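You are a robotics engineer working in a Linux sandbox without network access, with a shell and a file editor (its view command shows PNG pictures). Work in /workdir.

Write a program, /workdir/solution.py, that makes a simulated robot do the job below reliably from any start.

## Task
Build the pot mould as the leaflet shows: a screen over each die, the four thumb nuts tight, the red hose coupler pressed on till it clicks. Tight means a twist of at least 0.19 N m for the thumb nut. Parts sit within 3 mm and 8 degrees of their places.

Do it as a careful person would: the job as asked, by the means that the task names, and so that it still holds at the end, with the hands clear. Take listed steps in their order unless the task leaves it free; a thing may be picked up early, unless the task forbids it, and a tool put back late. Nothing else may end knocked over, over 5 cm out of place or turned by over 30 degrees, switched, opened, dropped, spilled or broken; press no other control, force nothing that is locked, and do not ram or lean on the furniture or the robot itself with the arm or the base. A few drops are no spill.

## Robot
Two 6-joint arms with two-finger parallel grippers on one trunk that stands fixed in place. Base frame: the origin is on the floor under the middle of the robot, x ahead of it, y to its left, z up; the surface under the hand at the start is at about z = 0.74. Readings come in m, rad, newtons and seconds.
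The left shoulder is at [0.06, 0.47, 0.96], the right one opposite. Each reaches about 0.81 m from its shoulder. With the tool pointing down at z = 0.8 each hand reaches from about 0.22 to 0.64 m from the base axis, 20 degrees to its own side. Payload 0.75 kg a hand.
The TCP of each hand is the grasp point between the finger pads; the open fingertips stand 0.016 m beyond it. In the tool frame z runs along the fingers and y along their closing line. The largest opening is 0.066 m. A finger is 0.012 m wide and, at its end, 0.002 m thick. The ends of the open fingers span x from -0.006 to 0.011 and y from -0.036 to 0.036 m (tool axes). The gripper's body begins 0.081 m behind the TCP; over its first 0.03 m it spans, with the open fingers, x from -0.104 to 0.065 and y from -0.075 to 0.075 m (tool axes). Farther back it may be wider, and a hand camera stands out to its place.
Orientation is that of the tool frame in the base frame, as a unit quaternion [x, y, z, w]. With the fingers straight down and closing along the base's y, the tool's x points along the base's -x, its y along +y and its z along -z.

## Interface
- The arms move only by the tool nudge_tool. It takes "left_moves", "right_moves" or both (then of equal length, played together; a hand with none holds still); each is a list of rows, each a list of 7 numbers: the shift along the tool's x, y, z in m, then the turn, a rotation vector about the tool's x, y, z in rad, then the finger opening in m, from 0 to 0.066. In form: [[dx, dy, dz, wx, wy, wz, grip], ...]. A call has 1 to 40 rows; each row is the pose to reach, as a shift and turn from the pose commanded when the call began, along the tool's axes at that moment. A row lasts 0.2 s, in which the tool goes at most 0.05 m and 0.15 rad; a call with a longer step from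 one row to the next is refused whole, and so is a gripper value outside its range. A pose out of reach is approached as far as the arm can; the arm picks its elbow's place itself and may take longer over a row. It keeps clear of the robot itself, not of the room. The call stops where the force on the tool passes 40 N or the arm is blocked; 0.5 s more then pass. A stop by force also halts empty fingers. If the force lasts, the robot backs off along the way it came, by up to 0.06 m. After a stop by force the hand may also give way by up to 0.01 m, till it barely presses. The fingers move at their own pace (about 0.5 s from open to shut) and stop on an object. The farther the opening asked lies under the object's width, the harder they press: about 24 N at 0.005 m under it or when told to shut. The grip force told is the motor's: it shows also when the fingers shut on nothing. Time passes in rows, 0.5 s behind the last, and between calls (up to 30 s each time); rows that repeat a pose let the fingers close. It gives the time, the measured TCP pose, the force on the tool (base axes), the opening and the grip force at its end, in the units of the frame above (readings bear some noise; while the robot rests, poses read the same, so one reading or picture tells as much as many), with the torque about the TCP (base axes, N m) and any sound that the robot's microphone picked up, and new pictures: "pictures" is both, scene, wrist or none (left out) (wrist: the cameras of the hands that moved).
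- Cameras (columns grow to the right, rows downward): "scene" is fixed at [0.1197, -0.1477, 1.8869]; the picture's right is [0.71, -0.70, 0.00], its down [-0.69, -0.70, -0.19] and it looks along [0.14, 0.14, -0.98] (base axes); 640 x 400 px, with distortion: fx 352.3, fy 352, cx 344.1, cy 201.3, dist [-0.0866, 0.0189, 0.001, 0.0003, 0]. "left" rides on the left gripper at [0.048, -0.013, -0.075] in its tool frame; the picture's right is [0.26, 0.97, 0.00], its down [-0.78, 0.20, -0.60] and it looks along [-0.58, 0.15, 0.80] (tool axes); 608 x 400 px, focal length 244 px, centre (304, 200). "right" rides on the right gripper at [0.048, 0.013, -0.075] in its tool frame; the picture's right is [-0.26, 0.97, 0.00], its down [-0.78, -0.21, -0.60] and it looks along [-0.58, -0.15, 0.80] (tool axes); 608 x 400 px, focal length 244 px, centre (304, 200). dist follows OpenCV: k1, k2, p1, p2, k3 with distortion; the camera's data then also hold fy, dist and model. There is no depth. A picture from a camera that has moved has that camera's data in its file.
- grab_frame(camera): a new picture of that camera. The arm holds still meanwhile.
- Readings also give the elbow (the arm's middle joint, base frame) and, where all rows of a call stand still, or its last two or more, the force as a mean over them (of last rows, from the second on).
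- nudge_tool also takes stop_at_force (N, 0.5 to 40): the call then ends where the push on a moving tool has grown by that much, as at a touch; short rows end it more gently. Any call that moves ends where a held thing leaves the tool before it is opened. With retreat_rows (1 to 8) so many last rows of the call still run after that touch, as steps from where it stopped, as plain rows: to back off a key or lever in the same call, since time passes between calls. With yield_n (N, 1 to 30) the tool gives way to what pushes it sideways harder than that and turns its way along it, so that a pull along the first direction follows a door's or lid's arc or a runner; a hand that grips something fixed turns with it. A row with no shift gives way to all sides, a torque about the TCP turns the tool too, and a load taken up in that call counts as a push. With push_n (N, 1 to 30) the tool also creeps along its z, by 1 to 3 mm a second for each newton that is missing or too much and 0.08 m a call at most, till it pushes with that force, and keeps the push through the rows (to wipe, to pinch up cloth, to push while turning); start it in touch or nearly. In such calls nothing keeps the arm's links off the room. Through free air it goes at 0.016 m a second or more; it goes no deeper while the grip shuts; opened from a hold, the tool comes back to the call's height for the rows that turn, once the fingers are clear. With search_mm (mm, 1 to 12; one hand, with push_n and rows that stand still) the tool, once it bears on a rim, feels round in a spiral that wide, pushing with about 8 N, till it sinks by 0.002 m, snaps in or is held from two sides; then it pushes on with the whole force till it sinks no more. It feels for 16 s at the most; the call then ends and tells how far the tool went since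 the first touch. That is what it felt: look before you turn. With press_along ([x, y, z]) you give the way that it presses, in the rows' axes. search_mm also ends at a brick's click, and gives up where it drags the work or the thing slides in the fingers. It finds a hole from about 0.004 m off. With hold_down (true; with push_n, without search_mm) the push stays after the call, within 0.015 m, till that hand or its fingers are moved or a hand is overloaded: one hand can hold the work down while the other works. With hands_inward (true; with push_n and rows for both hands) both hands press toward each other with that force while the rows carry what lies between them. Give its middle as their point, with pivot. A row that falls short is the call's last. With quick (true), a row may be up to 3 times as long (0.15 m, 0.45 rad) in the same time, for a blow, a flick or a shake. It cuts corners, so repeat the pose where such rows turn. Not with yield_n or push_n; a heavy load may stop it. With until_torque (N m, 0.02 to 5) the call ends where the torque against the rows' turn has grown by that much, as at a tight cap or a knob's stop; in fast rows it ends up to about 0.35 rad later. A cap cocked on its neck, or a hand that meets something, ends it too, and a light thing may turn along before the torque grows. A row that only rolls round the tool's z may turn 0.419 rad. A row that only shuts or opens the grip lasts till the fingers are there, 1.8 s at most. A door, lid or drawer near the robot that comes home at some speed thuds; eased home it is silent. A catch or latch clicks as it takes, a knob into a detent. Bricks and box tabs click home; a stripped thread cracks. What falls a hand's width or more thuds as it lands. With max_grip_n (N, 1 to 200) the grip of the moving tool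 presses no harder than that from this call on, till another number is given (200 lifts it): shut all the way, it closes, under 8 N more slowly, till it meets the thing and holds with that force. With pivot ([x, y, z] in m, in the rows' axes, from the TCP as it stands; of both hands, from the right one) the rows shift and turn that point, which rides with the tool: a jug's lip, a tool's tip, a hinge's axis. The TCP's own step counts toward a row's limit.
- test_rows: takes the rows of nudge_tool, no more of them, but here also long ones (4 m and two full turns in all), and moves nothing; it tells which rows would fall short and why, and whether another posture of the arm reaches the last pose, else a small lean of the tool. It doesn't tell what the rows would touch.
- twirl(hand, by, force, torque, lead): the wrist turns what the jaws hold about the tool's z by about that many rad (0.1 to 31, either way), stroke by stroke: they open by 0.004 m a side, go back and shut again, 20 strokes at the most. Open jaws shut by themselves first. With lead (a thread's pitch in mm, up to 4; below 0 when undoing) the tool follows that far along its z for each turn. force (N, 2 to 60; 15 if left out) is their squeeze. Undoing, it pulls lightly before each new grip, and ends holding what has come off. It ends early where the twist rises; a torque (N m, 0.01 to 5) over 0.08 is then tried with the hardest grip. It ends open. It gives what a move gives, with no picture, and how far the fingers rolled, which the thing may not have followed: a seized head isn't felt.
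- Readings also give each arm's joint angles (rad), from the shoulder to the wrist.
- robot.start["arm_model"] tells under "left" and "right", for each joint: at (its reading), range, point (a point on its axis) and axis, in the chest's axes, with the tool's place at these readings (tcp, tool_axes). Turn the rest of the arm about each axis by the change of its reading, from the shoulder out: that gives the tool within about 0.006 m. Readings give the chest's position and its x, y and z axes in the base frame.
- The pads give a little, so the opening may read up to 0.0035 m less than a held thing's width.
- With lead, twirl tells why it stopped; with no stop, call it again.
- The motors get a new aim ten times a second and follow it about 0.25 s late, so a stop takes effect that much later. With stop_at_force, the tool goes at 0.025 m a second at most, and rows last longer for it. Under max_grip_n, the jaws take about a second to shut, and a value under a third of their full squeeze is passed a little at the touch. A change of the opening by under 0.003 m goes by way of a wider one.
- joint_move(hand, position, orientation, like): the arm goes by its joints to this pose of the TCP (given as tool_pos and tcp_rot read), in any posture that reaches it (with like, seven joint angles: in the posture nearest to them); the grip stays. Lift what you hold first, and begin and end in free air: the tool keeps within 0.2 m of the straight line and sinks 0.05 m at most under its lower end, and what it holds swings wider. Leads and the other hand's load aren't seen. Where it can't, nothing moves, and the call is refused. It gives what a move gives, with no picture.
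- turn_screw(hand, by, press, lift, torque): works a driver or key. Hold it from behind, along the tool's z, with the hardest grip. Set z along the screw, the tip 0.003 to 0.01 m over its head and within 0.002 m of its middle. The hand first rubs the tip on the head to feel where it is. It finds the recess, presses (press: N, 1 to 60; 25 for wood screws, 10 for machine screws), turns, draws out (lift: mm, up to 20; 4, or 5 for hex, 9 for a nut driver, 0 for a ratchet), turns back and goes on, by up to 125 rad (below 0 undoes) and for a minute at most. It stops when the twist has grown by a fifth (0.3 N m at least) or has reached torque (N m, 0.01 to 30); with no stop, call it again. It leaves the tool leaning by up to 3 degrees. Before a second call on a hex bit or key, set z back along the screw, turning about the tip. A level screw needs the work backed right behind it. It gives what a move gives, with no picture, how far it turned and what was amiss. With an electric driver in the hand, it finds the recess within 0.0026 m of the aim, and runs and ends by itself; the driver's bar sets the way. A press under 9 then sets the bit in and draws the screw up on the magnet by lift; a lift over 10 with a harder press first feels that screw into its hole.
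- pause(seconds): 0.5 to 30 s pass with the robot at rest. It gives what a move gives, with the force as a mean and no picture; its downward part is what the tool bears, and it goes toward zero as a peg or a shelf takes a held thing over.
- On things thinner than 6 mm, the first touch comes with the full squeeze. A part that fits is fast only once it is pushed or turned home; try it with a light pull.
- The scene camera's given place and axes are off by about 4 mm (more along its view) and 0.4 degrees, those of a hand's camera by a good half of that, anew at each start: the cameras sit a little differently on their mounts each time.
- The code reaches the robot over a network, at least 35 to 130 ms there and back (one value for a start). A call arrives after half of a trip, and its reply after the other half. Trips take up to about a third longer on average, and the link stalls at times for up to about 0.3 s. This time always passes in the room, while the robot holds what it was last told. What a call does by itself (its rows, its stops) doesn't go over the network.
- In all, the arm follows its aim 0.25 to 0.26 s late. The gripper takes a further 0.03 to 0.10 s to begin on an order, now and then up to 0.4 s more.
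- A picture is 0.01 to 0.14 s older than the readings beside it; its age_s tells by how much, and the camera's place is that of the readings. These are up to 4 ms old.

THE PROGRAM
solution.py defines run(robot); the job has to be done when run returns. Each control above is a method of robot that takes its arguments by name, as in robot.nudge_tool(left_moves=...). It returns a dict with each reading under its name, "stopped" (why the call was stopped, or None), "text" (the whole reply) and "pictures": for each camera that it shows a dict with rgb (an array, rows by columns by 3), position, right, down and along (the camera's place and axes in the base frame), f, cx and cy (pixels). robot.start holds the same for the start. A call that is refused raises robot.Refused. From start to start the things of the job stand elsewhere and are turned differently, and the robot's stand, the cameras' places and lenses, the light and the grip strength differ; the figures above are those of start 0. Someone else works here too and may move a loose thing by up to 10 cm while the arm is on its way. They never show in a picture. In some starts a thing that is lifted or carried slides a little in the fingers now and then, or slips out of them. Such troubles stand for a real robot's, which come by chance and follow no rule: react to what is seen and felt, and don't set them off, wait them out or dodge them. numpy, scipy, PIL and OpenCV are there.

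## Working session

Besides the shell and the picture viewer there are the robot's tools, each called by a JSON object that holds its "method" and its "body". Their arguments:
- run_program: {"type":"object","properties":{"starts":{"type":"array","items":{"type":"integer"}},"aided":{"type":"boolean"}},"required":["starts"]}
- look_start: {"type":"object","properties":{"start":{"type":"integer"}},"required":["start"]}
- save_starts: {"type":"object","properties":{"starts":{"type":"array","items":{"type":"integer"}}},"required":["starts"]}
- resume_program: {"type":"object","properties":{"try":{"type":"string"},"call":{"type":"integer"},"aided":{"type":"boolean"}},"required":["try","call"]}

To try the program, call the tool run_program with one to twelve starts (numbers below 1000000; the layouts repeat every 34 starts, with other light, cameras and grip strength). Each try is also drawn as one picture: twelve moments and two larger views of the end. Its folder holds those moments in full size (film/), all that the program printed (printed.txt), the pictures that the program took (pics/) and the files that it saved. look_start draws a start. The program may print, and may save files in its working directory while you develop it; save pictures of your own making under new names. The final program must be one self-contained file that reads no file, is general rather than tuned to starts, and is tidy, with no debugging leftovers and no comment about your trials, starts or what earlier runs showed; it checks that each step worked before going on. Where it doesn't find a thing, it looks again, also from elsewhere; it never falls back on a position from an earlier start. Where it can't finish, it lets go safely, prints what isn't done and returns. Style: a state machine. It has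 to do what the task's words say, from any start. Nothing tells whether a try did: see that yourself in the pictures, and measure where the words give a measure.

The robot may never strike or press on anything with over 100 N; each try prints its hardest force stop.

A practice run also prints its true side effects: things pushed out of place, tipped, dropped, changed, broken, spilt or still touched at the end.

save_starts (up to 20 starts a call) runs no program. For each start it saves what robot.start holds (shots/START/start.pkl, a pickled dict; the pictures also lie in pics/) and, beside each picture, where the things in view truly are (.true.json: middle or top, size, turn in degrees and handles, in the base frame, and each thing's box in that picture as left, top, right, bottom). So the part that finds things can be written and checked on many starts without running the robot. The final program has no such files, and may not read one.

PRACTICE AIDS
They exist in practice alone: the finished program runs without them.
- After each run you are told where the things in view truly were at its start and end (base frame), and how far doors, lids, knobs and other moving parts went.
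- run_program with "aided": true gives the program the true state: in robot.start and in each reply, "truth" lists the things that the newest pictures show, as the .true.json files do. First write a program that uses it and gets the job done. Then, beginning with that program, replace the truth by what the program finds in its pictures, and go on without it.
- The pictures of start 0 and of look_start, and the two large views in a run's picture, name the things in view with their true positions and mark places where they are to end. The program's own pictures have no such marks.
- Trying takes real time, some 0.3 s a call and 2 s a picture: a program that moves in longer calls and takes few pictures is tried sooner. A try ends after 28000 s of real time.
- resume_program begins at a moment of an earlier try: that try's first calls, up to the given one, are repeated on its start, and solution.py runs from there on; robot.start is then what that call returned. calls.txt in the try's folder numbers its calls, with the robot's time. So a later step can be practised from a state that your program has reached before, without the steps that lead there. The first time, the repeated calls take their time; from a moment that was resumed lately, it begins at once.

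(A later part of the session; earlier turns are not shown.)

```bash
cd /workdir && cat src/60_plan.py
```

```text
# ---------------------------------------------------------------------------------------------
# Planning: which arm takes which part, how, and by which way
# ---------------------------------------------------------------------------------------------

CRUISE = TABLE + 0.095      # clear of everything on the table and on the mould
STAND_EDGE, STAND_TOP = 0.19, 0.84      # the robot keeps its hands out of the room behind and below these
RELAY_COST = 2.5

# Joint angles that a planned pose keeps within, and the stretch before them over which it grows costly.
EASY_LOW = np.array([-2.0, -1.5, 0.42, -2.5, 0.28, -2.85])
EASY_HIGH = np.array([2.0, 1.24, 2.8, 2.5, 2.1, 2.85])
EASY_STRETCH = np.array([0.3, 0.17, 0.45, 1.2, 0.35, 1.2])


def lattice(xs, ys, zs):
    return np.array(list(product(xs, ys, zs))) * MM


FINGER_POINTS = np.vstack([lattice(np.linspace(low, high, 3), ys, [z]) for z, low, high, ys in (
    (15.6, -1, 8.6, (0, 2.3)), (9, -3.3, 10, (0.6, 5.1)), (2, -5.8, 11.4, (1.3, 8.1)), (-10, -10, 13.9, (2.5, 13.1)),
    (-23, -14.5, 16.5, (3.7, 18.5)), (-40, -21, 22, (5, 26)), (-59, -28, 25, (7, 34)))])
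BODY_POINTS = np.vstack([lattice((-28, 28), range(-75, 76, 15), (-81, -115)),
                         lattice((38, 47, 57, 66), (-26, -17, -9, 0), (-66, -75, -83, -92)),
                         lattice((-105, -82, -60), range(-26, 27, 13), (-100, -145))])


def hand_points(arm, opening):
    """Points on the hand's surface in the tool frame."""
    return np.vstack(both_fingers(FINGER_POINTS, opening) + [BODY_POINTS * (1, arm.sign, 1)])


@dataclass(frozen=True, eq=False)
class Grip:
    tool: np.ndarray        # the tool's pose in the part's frame
    width: float
    cost: float

    @property
    def opening(self):
        return min(self.width + 16 * MM, WIDE)


def release_opening(kind, width):
    return width + (3.5 if kind.family == "bar" else 10) * MM


def grips(place, width, tilts, cost=0.0, yaw=0):
    return [Grip(hand_pose(np.array(place) * MM, yaw * DEG, tilt * DEG), width * MM, cost + ((tilt - 15) / 35) ** 2)
            for tilt in tilts]


def bar_grips(web):
    """Across the bar, near enough to its middle for it to stay level, or on a web between two windows."""
    across = [grip for back in (0, 15, 28, 38)
              for grip in grips((0, -back, 5), 56.7, (0, 15, 25, 33, 40, 44, 48), (back / 28) ** 3, 90)]
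    return across + [grip for y in (PITCH / 2, -PITCH / 2) for grip in grips((0, y, 5.5), web, (15, 30, 38, 45), 1)]


def cone_grips(height, width, square):
    """Above the centre of mass; far away, leaning near the top; a square part also askew, past its corners."""
    steep = (38, 43, 46, 49, 52, 55)
    found = grips((0, 0, height), width, (0, 15, 25, 33, 40)) + grips((0, 0, height + 5), width - 1.5, steep, 0.7)
    for yaw, (depth, cost) in product((-28, -14, 14, 28, 45) * square, ((8, 2), (5, 6))):
        place = rot_z(yaw * DEG) @ (depth, 0, height + 5)
        found += grips(place, width - 1.5 + abs(yaw) / 4.5, steep, cost + abs(yaw) / 10, yaw)
    return found


GRIPS = {ROUND_DIE: cone_grips(22, 31.1, False),
         SQUARE_DIE: cone_grips(22, 27.9, True),
         ROUND_SCREEN: cone_grips(25, 35.5, False),
         SQUARE_SCREEN: cone_grips(25, 32, True),
         ROUND_BAR: bar_grips(14.1),
         SQUARE_BAR: bar_grips(18.6),
         NUT: grips((0, 0, 19.5), 27.2, (22, 30, 38)) + grips((0, 0, 22.5), 27.2, (43, 47, 51), 0.5),
         COUPLER: grips((0, 0, 20), 20.4, (15, 25, 33, 40)) + grips((0, 0, 37), 11.2, (33, 40, 44, 48, 52), 1)}


def toppled_grips(top, foot):
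    """From the side of its top or of its foot, each with a height on the part's axis and its width there."""
    return [Grip(hand_pose(height * MM * UP, 0, sign * tilt * DEG) @ pose(3 * MM * UP), width * MM, 0.0)
            for (height, width), tilts in ((top, range(42, 100, 6)), (foot, range(102, 163, 6)))
            for sign, tilt in product((1, -1), tilts)]


TOPPLED_GRIPS = {ROUND_DIE: toppled_grips((18, 32.5), (11, 34.5)),
                 SQUARE_DIE: toppled_grips((18, 29.5), (11, 31.5)),
                 ROUND_SCREEN: toppled_grips((23, 36.5), (1, 52.2)),
                 SQUARE_SCREEN: toppled_grips((23, 33.5), (1, 49.2)),
                 NUT: toppled_grips((21, 27.2), (5, 17.3)),
                 COUPLER: toppled_grips((21, 20.4), (7, 23.8))}


def alike(kind):
    """The turns about its axis that leave a part the same."""
    count = kind.folds or 24
    return [pose(rot=rot_z(2 * np.pi * k / count)) for k in range(count)]


@dataclass
class Plan:
    cost: float = np.inf
    arm: Arm = None
    thing: Thing = None
    grip: Grip = None
    slot: Slot = None
    setbacks: int = 0


def cheapest(plans):
    return min(plans, key=lambda plan: plan.cost, default=Plan())


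class Planner:
    """Makes one decision on the world as it is believed now. `part` is the one to be handled."""

    def __init__(self, world, part=None, as_filled=()):
        self.world, self.part = world, part
        things = world.standing() + [Thing(slot.kind, world.seat(slot), None) for slot in as_filled]
        self.obstacles = [(thing, inverse(thing.frame)) for thing in things if thing is not part]
        self.known = {}

    # Poses

    def gap_to_things(self, points):
        points = points[points[:, 2] < CRUISE]
        gap = 0.05
        for thing, back in self.obstacles:
            near = points[np.hypot(*(points - thing.middle).T[:2]) < thing.kind.radius + 0.03]
            if len(near):
                gap = min(gap, thing.kind.shape.gaps(apply(back, near)).min())
        return gap

    def gap_to_leaflet(self, points):
        leaflet = self.world.leaflet
        return np.inf if leaflet is None else LEAFLET_ROOM.gaps(apply(inverse(leaflet), points)).min()

    def crowding(self, arm, tool, opening):
        """The cost of the hand's nearness to things, the leaflet, the stand and, fingertips aside, the table."""
        local = hand_points(arm, opening)
        points = apply(tool, local)
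        gap = min(self.gap_to_things(points), self.gap_to_leaflet(points),
                  np.maximum(points[:, 0] - STAND_EDGE, points[:, 2] - STAND_TOP).min(),
                  points[local[:, 2] < -0.02, 2].min() - TABLE)
        return np.inf if gap < 0 else 3 * max(1 - gap / (12 * MM), 0) ** 3

    @staticmethod
    def strain(arm, tool):
        """The cost of a pose's nearness to the ends of the arm's range. The fingers must point down, side by side."""
        if tool[2, 2] > -0.5 or abs(tool[2, 1]) > 0.14:
            return np.inf
        joints = arm.solve(tool)
        room = np.minimum(joints - EASY_LOW, EASY_HIGH - joints) / EASY_STRETCH
        if room.min() < 0:
            return np.inf
        hanging = max(joints[1] + 0.015 - JOINT_HIGH[1], 0)     # only its sag takes the shoulder so far
        return 3 * (np.clip(1 - room, 0, 1) ** 2).sum() + 0.03 * (joints[3] ** 2 + joints[5] ** 2) + 150 * hanging

    def distrust(self, tool):
        """The cost of a pose's nearness to those at which taking the part has failed."""
        steps = [between(tool, other) for other in self.part.misgrasps]
        return sum(3 * np.exp(-(norm(step[:3]) / 0.03) ** 2 - (norm(step[3:]) / 0.4) ** 2) for step in steps)

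    def cost(self, arm, tool, opening):
        return self.strain(arm, tool) + self.crowding(arm, tool, opening)

    def stance(self, arm, frame, kind, tool, opening):
        """The best of the like ways to hold a part at `frame`: its cost and the tool in the part's frame."""
        tools = [turn @ tool for turn in alike(kind)]
        best = (np.inf, tool)
        for strain, index in sorted((self.strain(arm, frame @ tool), index) for index, tool in enumerate(tools)):
            if strain >= best[0]:
                break
            cost = strain + self.crowding(arm, frame @ tools[index], opening) + self.distrust(frame @ tools[index])
            if cost < best[0]:
                best = (cost, tools[index])
        return best

    # Ways

    @staticmethod
    def moving_points(arm):
        """Points of the hand and of what it holds, in the tool frame."""
        held = [apply(arm.held.frame, arm.held.kind.shape.corners)] if arm.held else []
        return np.vstack([hand_points(arm, arm.opening)] + held)

    def eased(self, arm, tool):
        """A pose in free air, drawn in or raised until the arm takes it easily and clear of the leaflet."""
        local = self.moving_points(arm)
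        for _ in range(60):
            joints = arm.solve(tool)
            if joints[2] < 0.6:
                tool = pose(-4 * MM * rot_z(joints[0])[:, 0]) @ tool
            elif self.gap_to_leaflet(apply(tool, local)) < 5 * MM:
                tool = shifted(tool, x=-5 * MM)
            elif joints[4] < 0.28 or abs(joints[3]) > 2.5:
                tool = shifted(tool, z=8 * MM)
            else:
                break
        return tool

    def aloft(self, arm, tool):
        """The pose raised until the hand and what it holds are at cruising height."""
        lowest = apply(tool, self.moving_points(arm))[:, 2].min()
        return self.eased(arm, shifted(tool, z=max(CRUISE - lowest, 0)))

    def route(self, arm, goal):
        """Poses that swing the hand to the goal, changing its heading, reach, height, yaw and tilt evenly."""
        def polar(tool):
            wrist = apply(tool, -HAND * UP)
            (yaw, tilt), heading = hand_angles(tool), arm.heading(wrist)
            return np.array([heading, norm((wrist - arm.shoulder)[:2]), apply(tool, PINCH)[2], wrap(yaw - heading), tilt])
        start, end = polar(arm.tool), polar(goal)
        count = int((abs(end - start) / (0.15, 0.08, 0.08, 0.26, 0.13)).max()) + 2
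        tools = []
        for heading, reach, height, turn, tilt in np.linspace(start, end, count)[1:-1]:
            tool = hand_pose((0, 0, height), heading + turn, tilt)
            shift = arm.shoulder + rot_z(heading)[:, 0] * reach - apply(tool, -HAND * UP)
            tools.append(self.eased(arm, shifted(tool, *shift[:2])))
        return tools + [goal]

    def stroke(self, arm, place, tilt, opening):
        """The longest run of falling yaws over which the hand can turn about a place at this tilt."""
        yaws = arm.heading(place) + np.arange(112, -113, -7) * DEG
        runs = groupby(yaws, lambda yaw: self.cost(arm, hand_pose(place, yaw, tilt), opening) < 2.2)
        return max((list(run) for easy, run in runs if easy), key=len, default=[])

    # Plans

    def setting(self, arm, tool, width, slot):
        """The best stance for letting go of a part in its slot."""
        frame = shifted(self.world.seat(slot), z=slot.drop)
        return self.stance(arm, frame, slot.kind, tool, release_opening(slot.kind, width))

    def setting_cost(self, arm, grip, slot):
        if (arm, grip, slot) not in self.known:
            self.known[arm, grip, slot] = self.setting(arm, grip.tool, grip.width, slot)[0]
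        return self.known[arm, grip, slot]

    def takings(self, frame, kind, arms):
        """All ways to take up a part that stands at `frame`, as plans without a slot."""
        plans = []
        for arm, grip in product(arms, TOPPLED_GRIPS.get(kind, []) if lean_of(frame) > TOPPLED else GRIPS[kind]):
            if norm((frame[:3, 3] - arm.shoulder)[:2]) < 0.85:
                cost, tool = self.stance(arm, frame, kind, grip.tool, grip.opening)
                if cost < np.inf:
                    plans.append(Plan(cost + grip.cost + 0.4 * arm.parked, arm, self.part, replace(grip, tool=tool)))
        return sorted(plans, key=lambda plan: plan.cost)

    def direct(self, takings, slot):
        best = Plan()
        for plan in takings:
            if plan.cost < best.cost:
                cost = plan.cost + self.setting_cost(plan.arm, plan.grip, slot)
                best = cheapest([best, replace(plan, cost=cost, slot=slot)])
        return best

    def spare_slots(self, kind, arms, near, most):
        """Free spots on the table, those first that suit these arms and lie near a place."""
        def awkwardness(spot):
            return max(abs(norm((spot - arm.shoulder)[:2]) - 0.45) for arm in arms) + 0.2 * norm(spot - near)
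        foot = kind.shape.solids[0].samples[::4, :3]
        slots, taken = [], set()
        for spot in sorted(self.world.table, key=awkwardness):
            if len(taken) < most and all(norm(spot - other) > 0.03 for other in taken):
                for yaw in {0: [0], 2: range(0, 180, 20), 4: [0, 45]}[kind.folds]:
                    frame = pose(spot, rot_z(yaw * DEG))
                    points = apply(frame, foot)
                    room = min(self.gap_to_things(points), self.gap_to_leaflet(points))
                    if room > 14 * MM and self.world.bears(apply(frame, 0.5 * foot[::6])):
                        slots.append(Slot(kind, inverse(self.world.plate.frame) @ frame, spare=True))
                        taken.add(tuple(spot))
        return slots

    def resting(self, arm, tool, width, spares, limit=np.inf):
        """A plan to put down a part that is held so: upright, nearly so, or lying where it can be stood up."""
        kind, options = self.part.kind, [(0.0, slot) for slot in spares]
        spots = list(dict.fromkeys(tuple(self.world.seat(slot)[:3, 3]) for slot in spares))[:3 * bool(kind.leans)]
        for spot, tilt, yaw in product(np.array(spots), range(-54, 55, 6), range(0, 360, 30)):
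            rot = (hand_pose(spot, yaw * DEG, tilt * DEG) @ inverse(tool))[:3, :3]
            lean = lean_of(rot) / DEG
            if lean < 17 or abs(lean - kind.leans[0]) < 17:
                slot = Slot(kind, inverse(self.world.plate.frame) @ kind.resting(spot, rot), spare=True)
                options.append((min(0.5 + (lean / 12) ** 2, 8 + ((lean - kind.leans[0]) / 12) ** 2), slot))
        best = Plan(limit)
        for cost, slot in sorted(options, key=lambda option: option[0]):
            lying = lean_of(slot.frame) > TOPPLED
            if cost + 3 * lying < best.cost:
                cost += self.setting(arm, tool, width, slot)[0]
                if lying and cost + 3 < best.cost:
                    takings = self.takings(self.world.seat(slot), kind, [arm])
                    cost += cheapest(plan for plan in takings if plan.grip.tool[2, 2] < -0.45).cost - 3
                best = cheapest([best, Plan(cost + 3 * lying, slot=slot)])
        return best

    def resting_slot(self, arm):
        """A free spot where the arm can put down what it holds, if there is one."""
        spares = self.spare_slots(self.part.kind, [arm], arm.tool[:3, 3], 12)
        return self.resting(arm, inverse(self.part.frame), arm.opening, spares).slot

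    def righting(self):
        """A plan that stands a toppled part up, or lays it down so that this is easier."""
        spares = {arm: self.spare_slots(self.part.kind, [arm], self.part.place, 3) for arm in self.world.arms}
        best = Plan()
        for plan in sorted(self.own_takings, key=lambda plan: plan.grip.tool[2, 2]):
            if plan.cost < best.cost:
                rest = self.resting(plan.arm, plan.grip.tool, plan.grip.width, spares[plan.arm], best.cost - plan.cost)
                if rest.slot:
                    best = replace(plan, cost=plan.cost + rest.cost, slot=rest.slot)
        return best

    def relay(self, takings, slot, best):
        """A plan that puts the part where it can be taken anew for the slot, if one beats the best."""
        for first, second in product(self.world.arms, repeat=2):
            own = [plan for plan in takings if plan.arm is first]
            if not own or own[0].cost + RELAY_COST >= best.cost:
                continue
            least = RELAY_COST + min(grip.cost + self.setting_cost(second, grip, slot) for grip in GRIPS[slot.kind])
            if own[0].cost + least >= best.cost:
                continue
            for spare in self.spare_slots(slot.kind, (first, second), self.part.place, 8):
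                leg = self.direct(own, spare)
                if leg.cost + least < best.cost:
                    rest = self.direct(self.takings(self.world.seat(spare), slot.kind, [second]), slot)
                    best = cheapest([best, replace(leg, cost=leg.cost + RELAY_COST + rest.cost)])
        return best

    @cached_property
    def own_takings(self):
        return self.takings(self.part.frame, self.part.kind, self.world.arms)

    def plan(self, slot, due):
        """How to get the part on its way to the slot; one that is not yet due stays on the table."""
        if lean_of(self.part.frame) > TOPPLED:
            return self.righting()
        return self.relay(self.own_takings, slot, self.direct(self.own_takings, slot) if due else Plan())
```

```bash
cd /workdir && sed -n 1,300p src/90_job.py
```

```text
# ---------------------------------------------------------------------------------------------
# The job
# ---------------------------------------------------------------------------------------------

THREAD = 1.25 * MM / (2 * np.pi)    # how far a nut sinks per rad
TIGHT = 0.21                        # twist above that of a running nut, in N m
SNUG = 0.8 * MM                     # a nut waits this far above the bar, which it would otherwise tip
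NUT_HEAD = 19.5 * MM                # how far above its foot a nut is gripped
NUT_OPENING = 40 * MM
MOST_TRIES = 24                     # for one slot


class State(Enum):
    SURVEY = auto()
    CHOOSE = auto()
    SEARCH = auto()
    RECHECK = auto()
    LOCATE = auto()
    GRASP = auto()
    CARRY = auto()
    ALIGN = auto()
    INSERT = auto()
    THREAD = auto()
    SCREW = auto()
    TIGHTEN = auto()
    PRESS = auto()
    RELEASE = auto()
    VERIFY = auto()
    RECOVER = auto()
    PUT_BACK = auto()
    GIVE_UP = auto()
    FINISH = auto()
    DONE = auto()


class Job:
    """The state machine. Each state is the method of the same name, which returns the next state."""

    def __init__(self, robot):
        self.robot = robot
        self.world = World(robot)
        self.steps = leaflet_steps()
        self.state = State.SURVEY
        self.arm = self.world.arms[0]
        self.slot = self.steps[0][0]    # the slot that is due
        self.plan = Plan()
        self.origin = None              # the tool's pose when it took the part
        self.yaw = 0.0                  # of the hand when it sets the part down
        self.sought = []                # families that were looked for in vain
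        self.running_twists = []

    def run(self):
        while self.state is not State.DONE:
            log(self.state.name)
            checkpoint(self)
            try:
                self.state = getattr(self, self.state.name.lower())()
            except (Trouble, self.robot.Refused, np.linalg.LinAlgError) as trouble:
                print(f"{self.state.name.lower()}, {self.slot.kind.name}: {trouble}")
                log("TROUBLE", trouble)
                self.slot.tries += 1
                after = State.RECOVER if self.slot.tries <= MOST_TRIES else State.GIVE_UP
                self.state = {State.GIVE_UP: State.FINISH, State.FINISH: State.DONE}.get(self.state, after)
        left = [slot.kind.name for slot in self.open_slots()]
        print("Not done: " + ", ".join(left) if left else "The mould is built.")

    def open_slots(self):
        return [slot for step in self.steps for slot in step if not slot.filled or slot.fastenings]

    # Moves in free air

    def rise(self):
        """Lift the hand to cruising height, at first straight up."""
        arm = self.arm
        goal = Planner(self.world).aloft(arm, arm.tool)
        climb = goal[2, 3] - arm.tool[2, 3]
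        if climb > 6 * MM:
            arm.go(*[shifted(arm.tool, z=share * min(climb, 0.04)) for share in (0.3, 0.6, 1)], goal, pace=0.4)

    def travel(self, tool):
        """Bring the hand over a pose, at cruising height or higher."""
        arm, planner = self.arm, Planner(self.world)
        self.rise()
        if not arm.synced:
            arm.sync()
        arm.trim, arm.parked = np.zeros(6), False
        arm.go(*planner.route(arm, planner.aloft(arm, tool)), pace=0.7 if arm.held else 1.0)

    def park(self):
        arm = self.arm
        if not arm.parked:
            self.travel(arm.forward(np.array([arm.sign, -0.45, 1.9, 0, 1.6, 0])))
            arm.parked = True

    def use(self, arm):
        """Work with this arm, once the other one is out of the way."""
        if arm is not self.arm:
            self.park()
            self.arm = arm

    def hover(self, arm, tool, opening):
        """Bring an empty hand over a pose."""
        self.use(arm)
        self.rise()
        arm.grip = opening
        self.travel(tool)

    def overlook(self, place, turn=0, tilt=-15, height=0.14, arm=None):
        """Bring a hand's camera over a place, and give that arm."""
        arm = arm or min(self.world.arms, key=lambda arm: norm(arm.shoulder - place) + 0.1 * arm.parked)
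        yaw = arm.heading(place) + turn * DEG
        self.hover(arm, hand_pose(np.r_[place[:2], TABLE + height] - 0.04 * rot_z(yaw)[:, 0], yaw, tilt * DEG), WIDE)
        return arm

    def viewpoints(self, families):
        """Yield cameras: where parts of these families were lost, where they may be, then all over the table."""
        world = self.world
        for family in families:
            for turn in (0, 50, -50) if family in world.traces else ():
                yield self.overlook(world.traces[family], turn)
            self.park()
            for sighting in world.sightings(world.scene, world.scene.picture(), family)[:3]:
                for turn, tilt in ((0, -15), (50, 10)):
                    yield self.overlook(sighting.frame[:3, 3], turn, tilt, 0.11)
        for sign, (x, y) in product((1, -1), ((0.35, 0.5), (0.6, 0.45), (0.62, 0.12), (0.42, 0.28), (0.3, 0.1))):
            yield self.overlook(np.array([x, sign * y, TABLE]))

    # The held part

    def above(self, height, yaw=None):
        """The tool's pose that holds the part this far above its seat."""
        part, seat = self.arm.held, shifted(self.world.seat(self.plan.slot), z=height)
        turn = (self.yaw if yaw is None else yaw) - hand_angles(seat @ inverse(part.frame))[0]
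        if part.kind.folds:
            turn -= wrap(turn, 2 * np.pi / part.kind.folds)
        return seat @ pose(rot=rot_z(turn)) @ inverse(part.frame)

    def offset(self):
        """Where the held part's foot is from its seat."""
        return (self.arm.tool @ self.arm.held.frame - self.world.seat(self.plan.slot))[:3, 3]

    def watch_held(self):
        """Make sure that the part is still in the hand, and see how it sits there."""
        seen = self.arm.opening > 5 * MM and self.world.look(self.arm, self.arm.held)
        if self.arm.opening <= 5 * MM:
            raise Trouble("it has slipped out of the fingers")
        if not seen and not self.plan.slot.spare:
            raise Trouble("it is not in the hand as it was")

    def wiggle(self, height, radius, press):
        """Press the part down lightly while leading it round a small circle."""
        tool, axis = self.above(height), self.world.seat(self.plan.slot)[:3, 3]
        sway = min(0.7 * radius / self.arm.held.kind.radius, 3 * DEG)
        circle = [pose(radius * rot_z(a)[:, 0]) @ turned(tool, axis, rot_z(sway * np.sin(3 * a)))
                  for a in np.linspace(0, 2.5 * np.pi, 16 if radius else 0)]
        self.arm.go(*circle, tool, pace=0.1, press=press)
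        log("  wiggle", radius, self.offset() * 1e3, st(self.arm))

    def let_go(self, frame):
        """Open the fingers a little; the part is believed to come to rest at about `frame`."""
        arm, part = self.arm, self.arm.held
        arm.held, arm.load = None, 0.0
        self.expect(part, frame, 1)
        arm.set_grip(release_opening(part.kind, arm.opening))

    def expect(self, part, frame, doubt):
        spread = doubt * np.repeat([1.5 * MM, 2.5 * DEG], 3)
        self.world.put(part, frame, freedom(part.kind, frame, frame[:3, 3], spread))

    def sits_right(self, part, slot):
        """Did the last picture show the part in the slot? A nut may still be high on its stud."""
        seen = inverse(self.world.seat(slot)) @ part.frame
        turn = wrap(yaw_of(seen), 2 * np.pi / part.kind.folds) if part.kind.folds else 0
        away = norm(seen[:2 if part.kind is NUT else 3, 3])
        log("  sits", part.kind.name, fmt(seen), "%.2f/%.2f" % (part.quality, part.share), truth(part.place, .01))
        return part.quality > Fit.GOOD and away < 3 * MM and max(abs(turn), lean_of(seen)) < 7 * DEG

    # A nut on its stud

    def reach_nut(self):
        """Bring the hand that can turn the nut best to it. Gives the tilt and the yaws of a stroke."""
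        planner, head = Planner(self.world, self.plan.thing), self.nut_head()
        options = [(arm, tilt * DEG, planner.stroke(arm, head - self.nut_height() * UP, tilt * DEG, NUT_OPENING))
                   for arm in self.world.arms for tilt in (18, 26, 34, 42)]
        arm, tilt, yaws = max(options, key=lambda option: min(len(option[2]), 25) * (1 + 0.25 * (option[0] is self.arm)))
        if len(yaws) < 3:
            raise Trouble("no hand has room to turn it")
        if norm(apply(arm.tool, PINCH) - head) > 15 * MM:
            over = hand_pose(head + 20 * MM * UP, yaws[0], tilt)
            self.hover(arm, over, NUT_OPENING)
            arm.settle(over, 1.5 * MM)
        return tilt, yaws

    def nut_height(self):
        return self.plan.thing.place[2] - self.world.seat(self.plan.slot)[2, 3]

    def nut_head(self):
        return self.world.seat(self.plan.slot)[:3, 3] + (self.nut_height() + NUT_HEAD) * UP

    def watch_nut(self):
        nut = self.plan.thing
        self.world.belief.loosen(nut.block, np.diag([0.2 * MM, 0.2 * MM, 1 * MM, 0, 0, 0]) ** 2)
        self.world.look(self.arm)
        log("  nut", (nut.place - self.world.seat(self.plan.slot)[:3, 3]) * 1e3, "%.2f" % nut.quality, truth(nut.place, .01))
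        if nut.quality < 0.25:
            raise Trouble("it is not seen on its stud")

    def grip_nut(self, tilt, yaws):
        """Swing the open fingers back round the nut and shut them. Gives the poses of the stroke."""
        arm, head = self.arm, self.nut_head()
        back = yaws[:1 + np.argmin(abs(wrap(yaws - hand_angles(arm.tool)[0])))][::-1]
        arm.slide(hand_pose(head, back[0], tilt), 0.5)
        arm.go(*[hand_pose(head, yaw, tilt) for yaw in back])
        if norm(arm.miss(hand_pose(head, yaws[0], tilt))) > 1.5 * MM:
            arm.settle(hand_pose(head, yaws[0], tilt), 1.2 * MM, tries=2)
        arm.set_grip(0)
        if abs(arm.opening - 2 * NUT.radius) > 5 * MM:
            raise Trouble("the fingers did not close on it")
        room = max(self.nut_height(), 0)
        return [hand_pose(head - min(THREAD * (yaws[0] - yaw), room) * UP, yaw, tilt) for yaw in yaws[1:]]

    def twist(self):
        """The twist that the hand puts on the nut, beyond that of a running one."""
        return self.arm.moment[2] - np.median(self.running_twists or [0.1])

    # States

    def survey(self):
        """Find the plate, the leaflet and the parts, and calibrate both arms on them."""
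        world = self.world
        for self.arm in world.arms:
            self.park()
        cameras = chain([world.scene], self.viewpoints([]))
        while not world.plate:
            camera = next(cameras, None)
            if camera is None:
                print("The base plate is not to be seen.")
                return State.FINISH
            sighting = find_plate(camera.picture())
            log("plate", sighting.merit)
            if sighting.merit > 0.3:
                world.plate = world.add(sighting)
        world.leaflet = find_leaflet(world.scene.picture(), world.plate.frame)
        world.look(world.scene)
        for arm in world.arms[::-1]:
            mounted = False
            for turn, tilt, height in ((0, 10, 0.17), (-80, 0, 0.13), (0, 30, 0.12), (80, 0, 0.13), (150, -20, 0.13)):
                self.overlook(world.plate.place, turn, tilt, height, arm)
                mounted = mounted or arm.fit_mount()
                world.look(arm)
            log("calibrated", world.turn_doubt(arm) / DEG, arm.errors * 1e3)
            if world.turn_doubt(arm) > 0.3 * DEG:
                raise Trouble(f"the {arm.side} hand's camera does not find the plate")
        world.mark_table()
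        return State.CHOOSE

    def plan_for(self, part):
        due = part.kind is self.slot.kind
        slot = self.slot if due else next((slot for slot in self.open_slots() if slot.kind is part.kind), None)
        plan = Planner(self.world, part).plan(slot, due) if slot else Plan()
        return replace(plan, cost=plan.cost + part.failures)

    def shut_in_later(self, part):
        """Will the part be much harder to reach once all that comes before it stands on the mould?"""
        slots = self.open_slots()
        last = max((index for index, slot in enumerate(slots) if slot.kind is part.kind), default=-1)
        if last < 0 or part.place[0] < self.world.plate.place[0]:
            return False
        earlier = slots[:last + (sum(slot.kind is part.kind for slot in slots) > 1)]
        later = cheapest(Planner(self.world, part, earlier).own_takings).cost
        return later > 3 and later > cheapest(Planner(self.world, part).own_takings).cost + 1.5

    def urgency(self, slot):
        """Within a step, far slots are filled first; then the nuts are tightened in rounds."""
        reach = min(norm(self.world.seat(slot)[:3, 3] - arm.shoulder) for arm in self.world.arms)
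        return not slot.filled, slot.fastenings, reach

    def choose(self):
        """Pick the slot that is due, and the part that gets there best."""
        world, slots = self.world, self.open_slots()
        if not slots:
            return State.FINISH
        self.slot = slot = max((slot for slot in slots if slot.kind is slots[0].kind), key=self.urgency)
        slot.tries += 1
        if slot.tries > MOST_TRIES:
            return State.GIVE_UP
        for part in world.things:
            if part.slot is slot:
                self.plan = Plan(thing=part, slot=slot)
                return State.TIGHTEN if slot.filled else State.VERIFY
        parts = [part for part in world.loose() if part.kind is slot.kind]
        if not parts and slot.kind.family in self.sought:
            self.sought.remove(slot.kind.family)
        if set(world.lacking()) - set(self.sought):
            return State.SEARCH
        for choice in (filter(self.shut_in_later, world.loose()), parts):
            self.plan = cheapest(map(self.plan_for, choice))
            if self.plan.arm:
                return State.LOCATE
        return State.RECHECK
```

```bash
cd /workdir && sed -n 301,600p src/90_job.py; cat dev/debug.py dev/exp11.py dev/replay.py dev/build.sh dev/ar.sh
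```

```text
    def search(self):
        """Look for the parts that are missing."""
        families = [family for family in self.world.lacking() if family not in self.sought]
        for camera in self.viewpoints(families):
            self.world.look(camera)
            if set(families) - set(self.world.lacking()):
                return State.CHOOSE
        self.sought += families
        self.slot.tries += MOST_TRIES // 4
        raise Trouble(f"a {families[0]} is not to be seen")

    def recheck(self):
        """No known part will do for the slot: look closely at the most doubtful one of its family."""
        parts = [part for part in self.world.loose() if part.kind.family == self.slot.kind.family]
        if not parts:
            raise Trouble("none is left")
        part = min(parts, key=lambda part: part.sure + part.failures)
        part.failures += part.sure
        self.world.look(self.overlook(part.middle, 40 * (part.failures % 3 - 1), 0, 0.11), part)
        return State.CHOOSE

    def locate(self):
        """Look at the part from above, and plan anew with what is seen."""
        plan, part = self.plan, self.plan.thing
        tool = part.frame @ plan.grip.tool
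        yaw, tilt = hand_angles(tool)
        self.hover(plan.arm, pose(-0.055 * np.tan(max(tilt, 0)) * rot_z(yaw)[:, 0]) @ tool, WIDE)
        if not self.world.look(self.arm, part):
            raise Trouble("it is not where it was")
        self.plan = self.plan_for(part)
        return State.GRASP if part.kind is plan.slot.kind and self.plan.arm is self.arm else State.CHOOSE

    def grasp(self):
        """Come down on the part, with a last look from near by, shut the fingers and lift it."""
        arm, world, part, grip = self.arm, self.world, self.plan.thing, self.plan.grip
        log("  plan", part.kind.name, fmt(part.frame), arm.side, "cost %.1f tilt %.0f" % (self.plan.cost, hand_angles(part.frame @ grip.tool)[1] / DEG), apply(grip.tool, PINCH) * 1e3, "to", fmt(self.plan.slot.frame), arm.solve(part.frame @ grip.tool))
        before, tool = part.frame, part.frame @ grip.tool
        top = apply(part.frame, part.kind.shape.corners)[:, 2].max() - apply(tool, PINCH)[2]
        part.misgrasps.append(tool)
        self.hover(arm, tool, grip.opening)
        arm.settle(shifted(tool, z=top + 20 * MM), 2 * MM)
        if not world.look(arm, part) or part.kind is not self.plan.slot.kind or (
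                abs(between(before, part.frame)) > np.repeat([8 * MM, 8 * DEG], 3)).any():
            raise Trouble("it is not as it seemed from above")
        tool = part.frame @ grip.tool
        arm.settle(shifted(tool, z=top + 9 * MM), 1.2 * MM)
        arm.slide(tool, 0.15)
        if norm(arm.miss(tool)) > 1.2 * MM and arm.miss(tool)[2] < 8 * MM:
            arm.learn(0.5)
            arm.settle(tool, 1 * MM, tries=3)
        if arm.miss(tool)[2] > 5 * MM:
            raise Trouble("the fingers do not get round it")
        arm.set_grip(0)
        log("  shut", arm.miss(tool) * 1e3, st(arm), truth(part.middle))
        if abs(arm.opening - grip.width) > 7 * MM:
            raise Trouble("the fingers did not close on it")
        arm.held, arm.load = part, part.kind.weight
        part.misgrasps, self.origin = [], tool
        centred = pose(-arm.miss(tool) @ tool[:3, :3] * (1, 0, 1)) @ inverse(grip.tool)
        world.put(part, centred, held_freedom(part.kind, centred))
        self.rise()
        return State.CARRY

    def carry(self):
        """Bring the part over its slot, or over a free spot if it cannot go there as it is held."""
        self.watch_held()
        arm, part = self.arm, self.arm.held
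        planner, slot = Planner(self.world, part), self.plan.slot
        cost, tool = planner.setting(arm, inverse(part.frame), arm.opening, slot)
        if cost == np.inf or self.plan.setbacks > 1:
            slot = planner.resting_slot(arm)
            if not slot:
                return State.PUT_BACK
            self.plan.slot = slot
            cost, tool = planner.setting(arm, inverse(part.frame), arm.opening, slot)
        tool = self.world.seat(slot) @ tool
        self.yaw, tilt = hand_angles(tool)
        if part.kind is NUT and not slot.spare:
            stroke = planner.stroke(arm, apply(tool, PINCH), tilt, release_opening(NUT, arm.opening))
            self.yaw = stroke[len(stroke) // 6] if stroke else self.yaw
        log("  carry cost %.1f yaw %.0f tilt %.0f" % (cost, self.yaw / DEG, tilt / DEG), arm.solve(self.above(0)), st(arm))
        self.travel(self.above(0))
        return State.ALIGN

    def align(self):
        """Come down to just above the slot's mouth, watching the part and the plate together."""
        arm, slot = self.arm, self.plan.slot
        self.watch_held()
        for height in (slot.entry + 14 * MM, slot.mouth + 7 * MM):
            arm.settle(self.above(height), 1.5 * MM)
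            if height < slot.mouth + 10 * MM or slot.entry > slot.mouth:
                self.watch_held()
        arm.settle(self.above(slot.mouth + 3.5 * MM), 0.6 * MM, tries=5)
        log("  over", self.offset() * 1e3, st(arm), truth(self.world.seat(slot)[:3, 3], .01))
        arm.heard = ""
        return State.THREAD if slot.kind is NUT and not slot.spare else State.INSERT

    def insert(self):
        """Feel the part into the slot's mouth and down onto its seat."""
        slot = self.plan.slot
        if not slot.spare:
            for radius in np.array([0, 1.5, 2.5, 4]) * MM:
                self.wiggle(slot.mouth - 2 * MM, radius, 2.5)
                if self.offset()[2] < slot.mouth - 3 * MM and norm(self.offset()[:2]) < 6 * MM:
                    break
            else:
                raise Trouble("it does not go in")
            if slot.kind is COUPLER:
                return State.PRESS
        for radius in np.array([0, 1.5, 2.5]) * MM:
            self.wiggle(slot.drop, radius, 0 if slot.drop else 1.5 + radius / MM)
            if self.offset()[2] < 1.3 * slot.drop + 2 * MM or slot.spare:
                return State.RELEASE
        raise Trouble("it does not go down to its seat")

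    def thread(self):
        """Start the nut on its stud with the grip that brought it, and try it with a light pull."""
        arm, slot = self.arm, self.plan.slot
        height = slot.mouth - 1.3 * MM
        for radius in (0, 1.5 * MM):
            self.wiggle(height, radius, 3)
        stroke = Planner(self.world, arm.held).stroke(
            arm, apply(arm.tool, PINCH), hand_angles(arm.tool)[1], release_opening(NUT, arm.opening))
        yaws = [self.yaw] + [yaw for yaw in stroke if yaw < self.yaw]
        tools = [self.above(height - THREAD * (self.yaw - yaw), yaw) for yaw in yaws]
        arm.go(*tools, press=3)
        started = self.offset()[2]
        log("  turned", (self.yaw - yaws[-1]) / DEG, self.offset() * 1e3, st(arm))
        arm.go(shifted(tools[-1], z=2 * MM), press=-3)
        log("  pulled", self.offset() * 1e3, st(arm))
        if self.offset()[2] > started + 3 * MM:
            raise Trouble("its thread has not caught")
        arm.go(tools[-1])
        self.let_go(shifted(self.world.seat(slot), z=started))
        self.plan.thing.slot = slot
        return State.SCREW

    def screw(self):
        """Run the nut down, stroke by stroke, until it is just above the bar."""
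        tilt, yaws = self.reach_nut()
        arm, stiff = self.arm, 0
        for _ in range(int(20 * MM / THREAD / (yaws[0] - yaws[-1]))):
            self.watch_nut()
            rest = self.nut_height() - SNUG
            if rest < (1.7 if stiff else 0.25) * MM:
                return State.RELEASE
            if stiff > 2:
                raise Trouble("it has jammed")
            arm.go(*self.grip_nut(tilt, [yaw for yaw in yaws if THREAD * (yaw - yaws[-1]) < rest]))
            stiff = stiff + 1 if self.twist() > TIGHT / 2 else 0
            self.running_twists.append(arm.moment[2])
            log("  stroke", len(yaws), tilt / DEG, (apply(arm.tool, PINCH) - self.nut_head()) * 1e3, st(arm))
            arm.set_grip(NUT_OPENING)
        raise Trouble("it does not run down")

    def tighten(self):
        """Turn the nut in short steps, until the twist has twice been felt to be high."""
        tilt, yaws = self.reach_nut()
        arm, felt = self.arm, 0
        for _ in range(int(4 * MM / THREAD / (yaws[0] - yaws[-1]))):
            self.watch_nut()
            tools = self.grip_nut(tilt, yaws)
            for first in range(0, len(tools), 4):
                arm.go(*tools[first:first + 4], pace=0.5)
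                felt += self.twist() > TIGHT
                log("  twist %.2f" % self.twist(), arm.miss(tools[0]) * 1e3, st(arm))
                if felt == 2 or self.twist() > TIGHT / 2 and norm(arm.miss(tools[0])[:2]) > 3 * MM:
                    break
            arm.set_grip(NUT_OPENING)
            if felt == 2:
                self.slot.fastenings -= 1
                return State.RELEASE
        raise Trouble("it does not get tight")

    def press(self):
        """Press the coupler down, harder and harder, until it clicks."""
        for force in range(5, 33, 3):
            self.wiggle(max(self.offset()[2] - 1 * MM, 0), 0, force)
            if "snap" in self.arm.heard or "click" in self.arm.heard:
                self.slot.fastenings = 0
                return State.RELEASE
        raise Trouble("it does not click")

    def release(self):
        """Let go, draw back and look."""
        arm, world, part, slot = self.arm, self.world, self.plan.thing, self.plan.slot
        seat = world.seat(slot)
        if arm.held:
            if not slot.drop:
                arm.go(self.above(self.offset()[2]), press=arm.load)
            self.let_go(seat)
        if not slot.spare:
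            part.slot = slot
        elif lean_of(seat) < 1 * DEG:
            world.put(part, seat, resting_freedom(part.kind, seat, 3 * MM))
        else:
            world.forget(part, part.middle)
        arm.slide(shifted(arm.tool, z=0.035), 0.3)
        for other in world.things:
            if other.slot:
                world.belief.loosen(other.block, np.diag([0.2 * MM] * 3 + [0.3 * DEG] * 3) ** 2)
        world.look(arm)
        return State.CHOOSE if slot.spare else State.VERIFY

    def verify(self):
        """Check that the part sits right, if need be from other sides. If not, it is to be taken anew."""
        world, part, slot = self.world, self.plan.thing, self.plan.slot
        views = [(0, 20), (50, 10), (-50, 10)]
        while not self.sits_right(part, slot):
            if not views:
                part.slot, slot.fastenings = None, FASTENINGS.get(slot.kind, 0)
                if part.quality < Fit.GOOD:
                    world.forget(part, part.place)
                raise Trouble("it does not sit right")
            self.expect(part, part.frame if part.quality > Fit.GOOD or part.kind is NUT else world.seat(slot), 3)
            world.look(self.overlook(part.place, *views.pop(0), height=0.11))
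        if part.kind is NUT and self.nut_height() > 2.8 * MM:
            slot.tries += 1
            return State.SCREW if slot.tries <= MOST_TRIES else State.GIVE_UP
        if part.kind is COUPLER and slot.fastenings:
            part.slot = None
            raise Trouble("it has not clicked")
        slot.filled = True
        return State.CHOOSE

    def recover(self):
        """Get the hand free, and go on with the part or without it."""
        arm, world, part, slot = self.arm, self.world, self.arm.held, self.plan.slot
        self.slot.filled = False
        self.plan.setbacks += 1
        if self.plan.thing:
            self.plan.thing.failures += 1
        arm.wait()
        if part and arm.opening <= 5 * MM:
            if not slot.spare and norm(self.offset()[:2]) < 10 * MM:
                part.slot = slot
                self.expect(part, shifted(world.seat(slot), z=slot.mouth * (part.kind is NUT)), 3)
                part.quality = 0.0
            else:
                world.forget(part, apply(arm.tool, PINCH))
            arm.held, arm.load = None, 0.0
        if not arm.held and arm.grip == 0:
            arm.set_grip(arm.opening + 10 * MM)
        self.rise()
        if world.table is None:
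            return State.SURVEY
        if not arm.held:
            return State.CHOOSE
        return State.CARRY if self.plan.setbacks < 4 else State.PUT_BACK

    def put_back(self):
        """Lay the held part back where it was taken, to be found anew."""
        arm, part = self.arm, self.arm.held
        self.travel(self.origin)
        arm.slide(self.origin, 0.15)
        self.let_go(arm.tool @ part.frame)
        self.world.forget(part, part.middle)
        return State.CHOOSE

    def give_up(self):
        """Put back what the hand holds, and open it."""
        arm = self.arm
        if arm.held and arm.opening > 5 * MM:
            self.put_back()
        elif arm.grip == 0:
            arm.set_grip(arm.opening + 10 * MM)
        return State.FINISH

    def finish(self):
        self.park()
        return State.DONE


def run(robot):
    robot = _Counted(robot)
    Job(robot).run()
# ---- development only
import time as _time, pickle as _pickle
np.set_printoptions(linewidth=220, suppress=True, precision=2)
_T = {'t': 0.0, 'n': 0, 'calls': 0, 'tag': '', 'truth': None}
_KNOWN = {'stopped','text','time_s','chest position','chest axes','truth','pictures'}
_LOG = open('log.txt', 'w')
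def log(*a):
    print('[%d %.0fs]' % (_T['calls'], _T['t']), *a, file=_LOG, flush=True)
_TR = open('trace.txt', 'w')
def trace(arm, merit=0):
    if arm is None:
        _T['merit'] = merit; return
    print('A', arm.side, *arm.aim.round(5), file=_TR)
def note(arm, reply):
    print('R', arm.side, *arm.joints.round(5), *arm.force, *arm.moment, arm.opening, arm.squeeze, _T['calls'], file=_TR, flush=True)
    _T['t'] = reply['time_s']
    extra = {k: v for k, v in reply.items() if k not in _KNOWN and not k.startswith(('left_', 'right_')) and 'allow a turn' not in k}
    if extra or reply['stopped']: log('  NOTE', arm.side, reply['stopped'], extra)
def record(world, camera, picture):
    merit = _T.get('merit', 0)
    _T['n'] += 1
    sc = 2
    im = cv2.resize(picture.rgb[:, :, ::-1], None, fx=sc, fy=sc, interpolation=cv2.INTER_CUBIC)
    view = world.in_view(camera, picture)
    for thing, c in world.contours(camera, picture).items():
        u = ((picture.project(apply(view[thing], c.points)) + .5) * sc - .5).round().astype(int)
        col = (0, 0, 255) if thing.quality > .4 else (255, 0, 255)
        for x, y in u: im[y:y + 2, x:x + 1] = col
        cv2.putText(im, '%d' % (thing.quality * 100), tuple(int(a) for a in u.max(0)), 0, .5, (0, 255, 255), 1)
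    cs, _ = cv2.findContours(picture.blind, cv2.RETR_LIST, cv2.CHAIN_APPROX_SIMPLE)
    cv2.drawContours(im, [c * sc for c in cs], -1, (0, 120, 0), 1)
    name = 'v%04d_%s' % (_T['calls'], getattr(camera, 'side', 'scene')[0])
    cv2.imwrite(name + '.jpg', im, [cv2.IMWRITE_JPEG_QUALITY, 88])
    sh = camera.errors[-6:]
    _pickle.dump((picture.frame, getattr(camera, 'mount', None), getattr(camera, 'opening', None), [(t.kind.name, t.frame, t is camera.held) for t in world.things], alltruth()), open(name + '.pkl', 'wb'))
    bad = ['%s%d:%.2f/%.2f' % (t.kind.family, world.things.index(t), t.quality, t.share) for t in world.things if t.share > .3 and t.quality < .4]
    log('  look', name, 'merit %.2f' % merit, 'shake %.1fmm %.2fdeg' % (norm(sh[:3]) * 1e3, norm(sh[3:]) / DEG), *bad)
class _Counted:
    def __init__(s, r): s.r = r
    def __getattr__(s, k):
        v = getattr(s.r, k)
        if not callable(v) or k == 'Refused': return v
        def f(**kw):
            _T['calls'] += 1
            o = v(**kw)
            _T['t'] = o.get('time_s', _T['t'])
            if o.get('truth'): _T['truth'] = o['truth']
            return o
        return f
def fmt(f):
    return '(%.1f %.1f %.1f y%.1f l%.1f)' % (*(f[:3, 3] * 1e3), yaw_of(f) / DEG, lean_of(f) / DEG)


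def truth(p, r=.03):
    T = _T['truth'] or []
    if isinstance(T, dict): T = T['things']
    return [(t['name'], t['centre'], t['yaw'], t['tilt'], t['foot_top_z']) for t in T if norm((np.array(t['centre']) - p)[:2]) < r] or ''
def alltruth():
    T = _T['truth'] or []
    return T['things'] if isinstance(T, dict) else T
def st(a): return 'F %s M %s open %.1f sq %.0f' % (a.force.round(0), a.moment, a.opening * 1e3, a.squeeze)
class _P(_pickle.Pickler):
    def persistent_id(s, o):
        if isinstance(o, _Counted): return 'robot'
        if isinstance(o, Kind): return o.name
        if isinstance(o, type) and globals().get(o.__name__) is o: return 'class ' + o.__name__
def checkpoint(job):
    if _T['t'] > _T.get('limit', 3300) and job.state not in (State.GIVE_UP, State.FINISH): job.state = State.GIVE_UP; print('DEV LIMIT')
    if job.state not in (State.CHOOSE, State.CARRY, State.RECOVER, State.SCREW): return
    with open('job%04d.pkl' % _T['calls'], 'wb') as f: _P(f).dump(job)
def restore(robot, path):
    class U(_pickle.Unpickler):
        def persistent_load(s, k):
            return robot if k == 'robot' else globals()[k[6:]] if k.startswith('class ') else next(x for x in KINDS + (BASE,) if x.name == k)
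    _T['calls'] = int(path[-8:-4])
    return U(open(path, 'rb')).load()




class Exp(Job):
    def carry(s):
        arm, part = s.arm, s.arm.held
        if not s.plan.slot.spare and s.slot not in s.dropped:
            s.dropped.append(s.slot)
            if s.rng.random() < {'nut': .7, 'coupler': 1, 'bar': .3}.get(part.kind.family, .35):
                if s.rng.random() < .35:
                    p = Planner(s.world, part); c, tool = p.setting(arm, inverse(part.frame), arm.opening, s.slot)
                    R = p.route(arm, p.aloft(arm, s.world.seat(s.slot) @ tool))
                    Q = arm.divided(arm.joints, [arm.solve(f) for f in R], .02, .1)
                    arm.follow(Q[:1 + int(len(Q) * s.rng.uniform(.2, .8))], .7)
                elif part.kind.family != 'bar':
                    for k in range(9):
                        t = arm.tool @ turned(np.eye(4), PINCH, rot_y(s.rng.choice([-1, 1]) * s.rng.uniform(15, 45) * DEG))
                        if Planner.strain(arm, t) < 3: arm.slide(t, .5); break
                arm.set_grip(arm.opening + .012); arm.set_grip(0)
                log('DROP', part.kind.name, apply(inverse(s.world.plate.frame) @ arm.tool, PINCH))
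                s.slot.tries -= 1
                return State.RECOVER
        return super().carry()
    def screw(s):
        s.slot.fastenings = 0
        return State.RELEASE
    def nut_height(s): return 0.0
def run(robot):
    robot=_Counted(robot);j=Exp(robot);j.dropped=[];_T['limit']=2200
    j.rng=np.random.default_rng(int(robot.start['left_tool_pos'][0]*1e4))
    j.run()
"""replay.py RUN START: helpers to restore a job and replay looks on saved pictures"""
import pickle,sys,time,glob,os,json,re
from PIL import Image
os.chdir('/workdir/tmp')
for f in ['../src/00_head.py','../dev/debug.py']+sorted(glob.glob('../src/[1-9]*.py')):exec(open(f).read())
_LOG=sys.stdout
class Replay:
    Refused=KeyError
    def __init__(s,run,start,call):
        s.d=d=f'../runs/{run}_start{start}/'
        calls=[int(l.split()[0]) for l in open(d+'calls.txt') if 'grab_frame' in l]
        s.pics=dict(zip(calls,sorted([p for p in glob.glob(d+'pics/*.png') if '/000_' not in p],key=lambda p:int(os.path.basename(p).split('_')[0]))))
        cp=[p for p in sorted(glob.glob(d+'job*.pkl')) if int(p[-8:-4])<=call][-1]
        s.job=restore(s,cp);s.w=s.job.world
        for a in s.w.arms:a.wait=lambda:None
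    def grab_frame(s,camera):
        p=s.pics[s.call];D=json.load(open(p[:-3]+'json'));D['rgb']=np.array(Image.open(p).convert('RGB'));return {'pictures':{camera:D}}
    def at(s,call):
        s.call=call;_T['calls']=call
        f=glob.glob(s.d+'v%04d_*.pkl'%call)[0];V=pickle.load(open(f,'rb'));_T['truth']=V[4]
        if f[-5]=='s':return s.w.scene
        a=s.w.arms[f[-5]=='r'];a.errors[-6:]=0;a.joints=a.solve(V[0]@inverse(a.mount));a.opening=V[2];return a
    def looks(s,a=0,b=9999):
        return [c for c in sorted(int(os.path.basename(p)[1:5]) for p in glob.glob(s.d+'v*.pkl')) if a<=c<=b]
#!/bin/bash
# build.sh [experiment.py]: development build
cd /workdir
cat src/00_head.py dev/debug.py src/[1-9]*.py "$@" > solution.py
(cd tmp; python3 -c "exec(open('../solution.py').read())")
#!/bin/bash
# ar.sh run start from to : log lines between call numbers
d=/workdir/runs/$1_start$2
tr -s ' ' < $d/log.txt | sed 's/^\[\([0-9]*\)[^]]*\] /\1 /; s/; the commanded pose is now the measured one//g' | awk -v a=$3 -v b=$4 '$1>=a && $1<=b' | grep -v "settle" | cut -c1-${5:-200}
```

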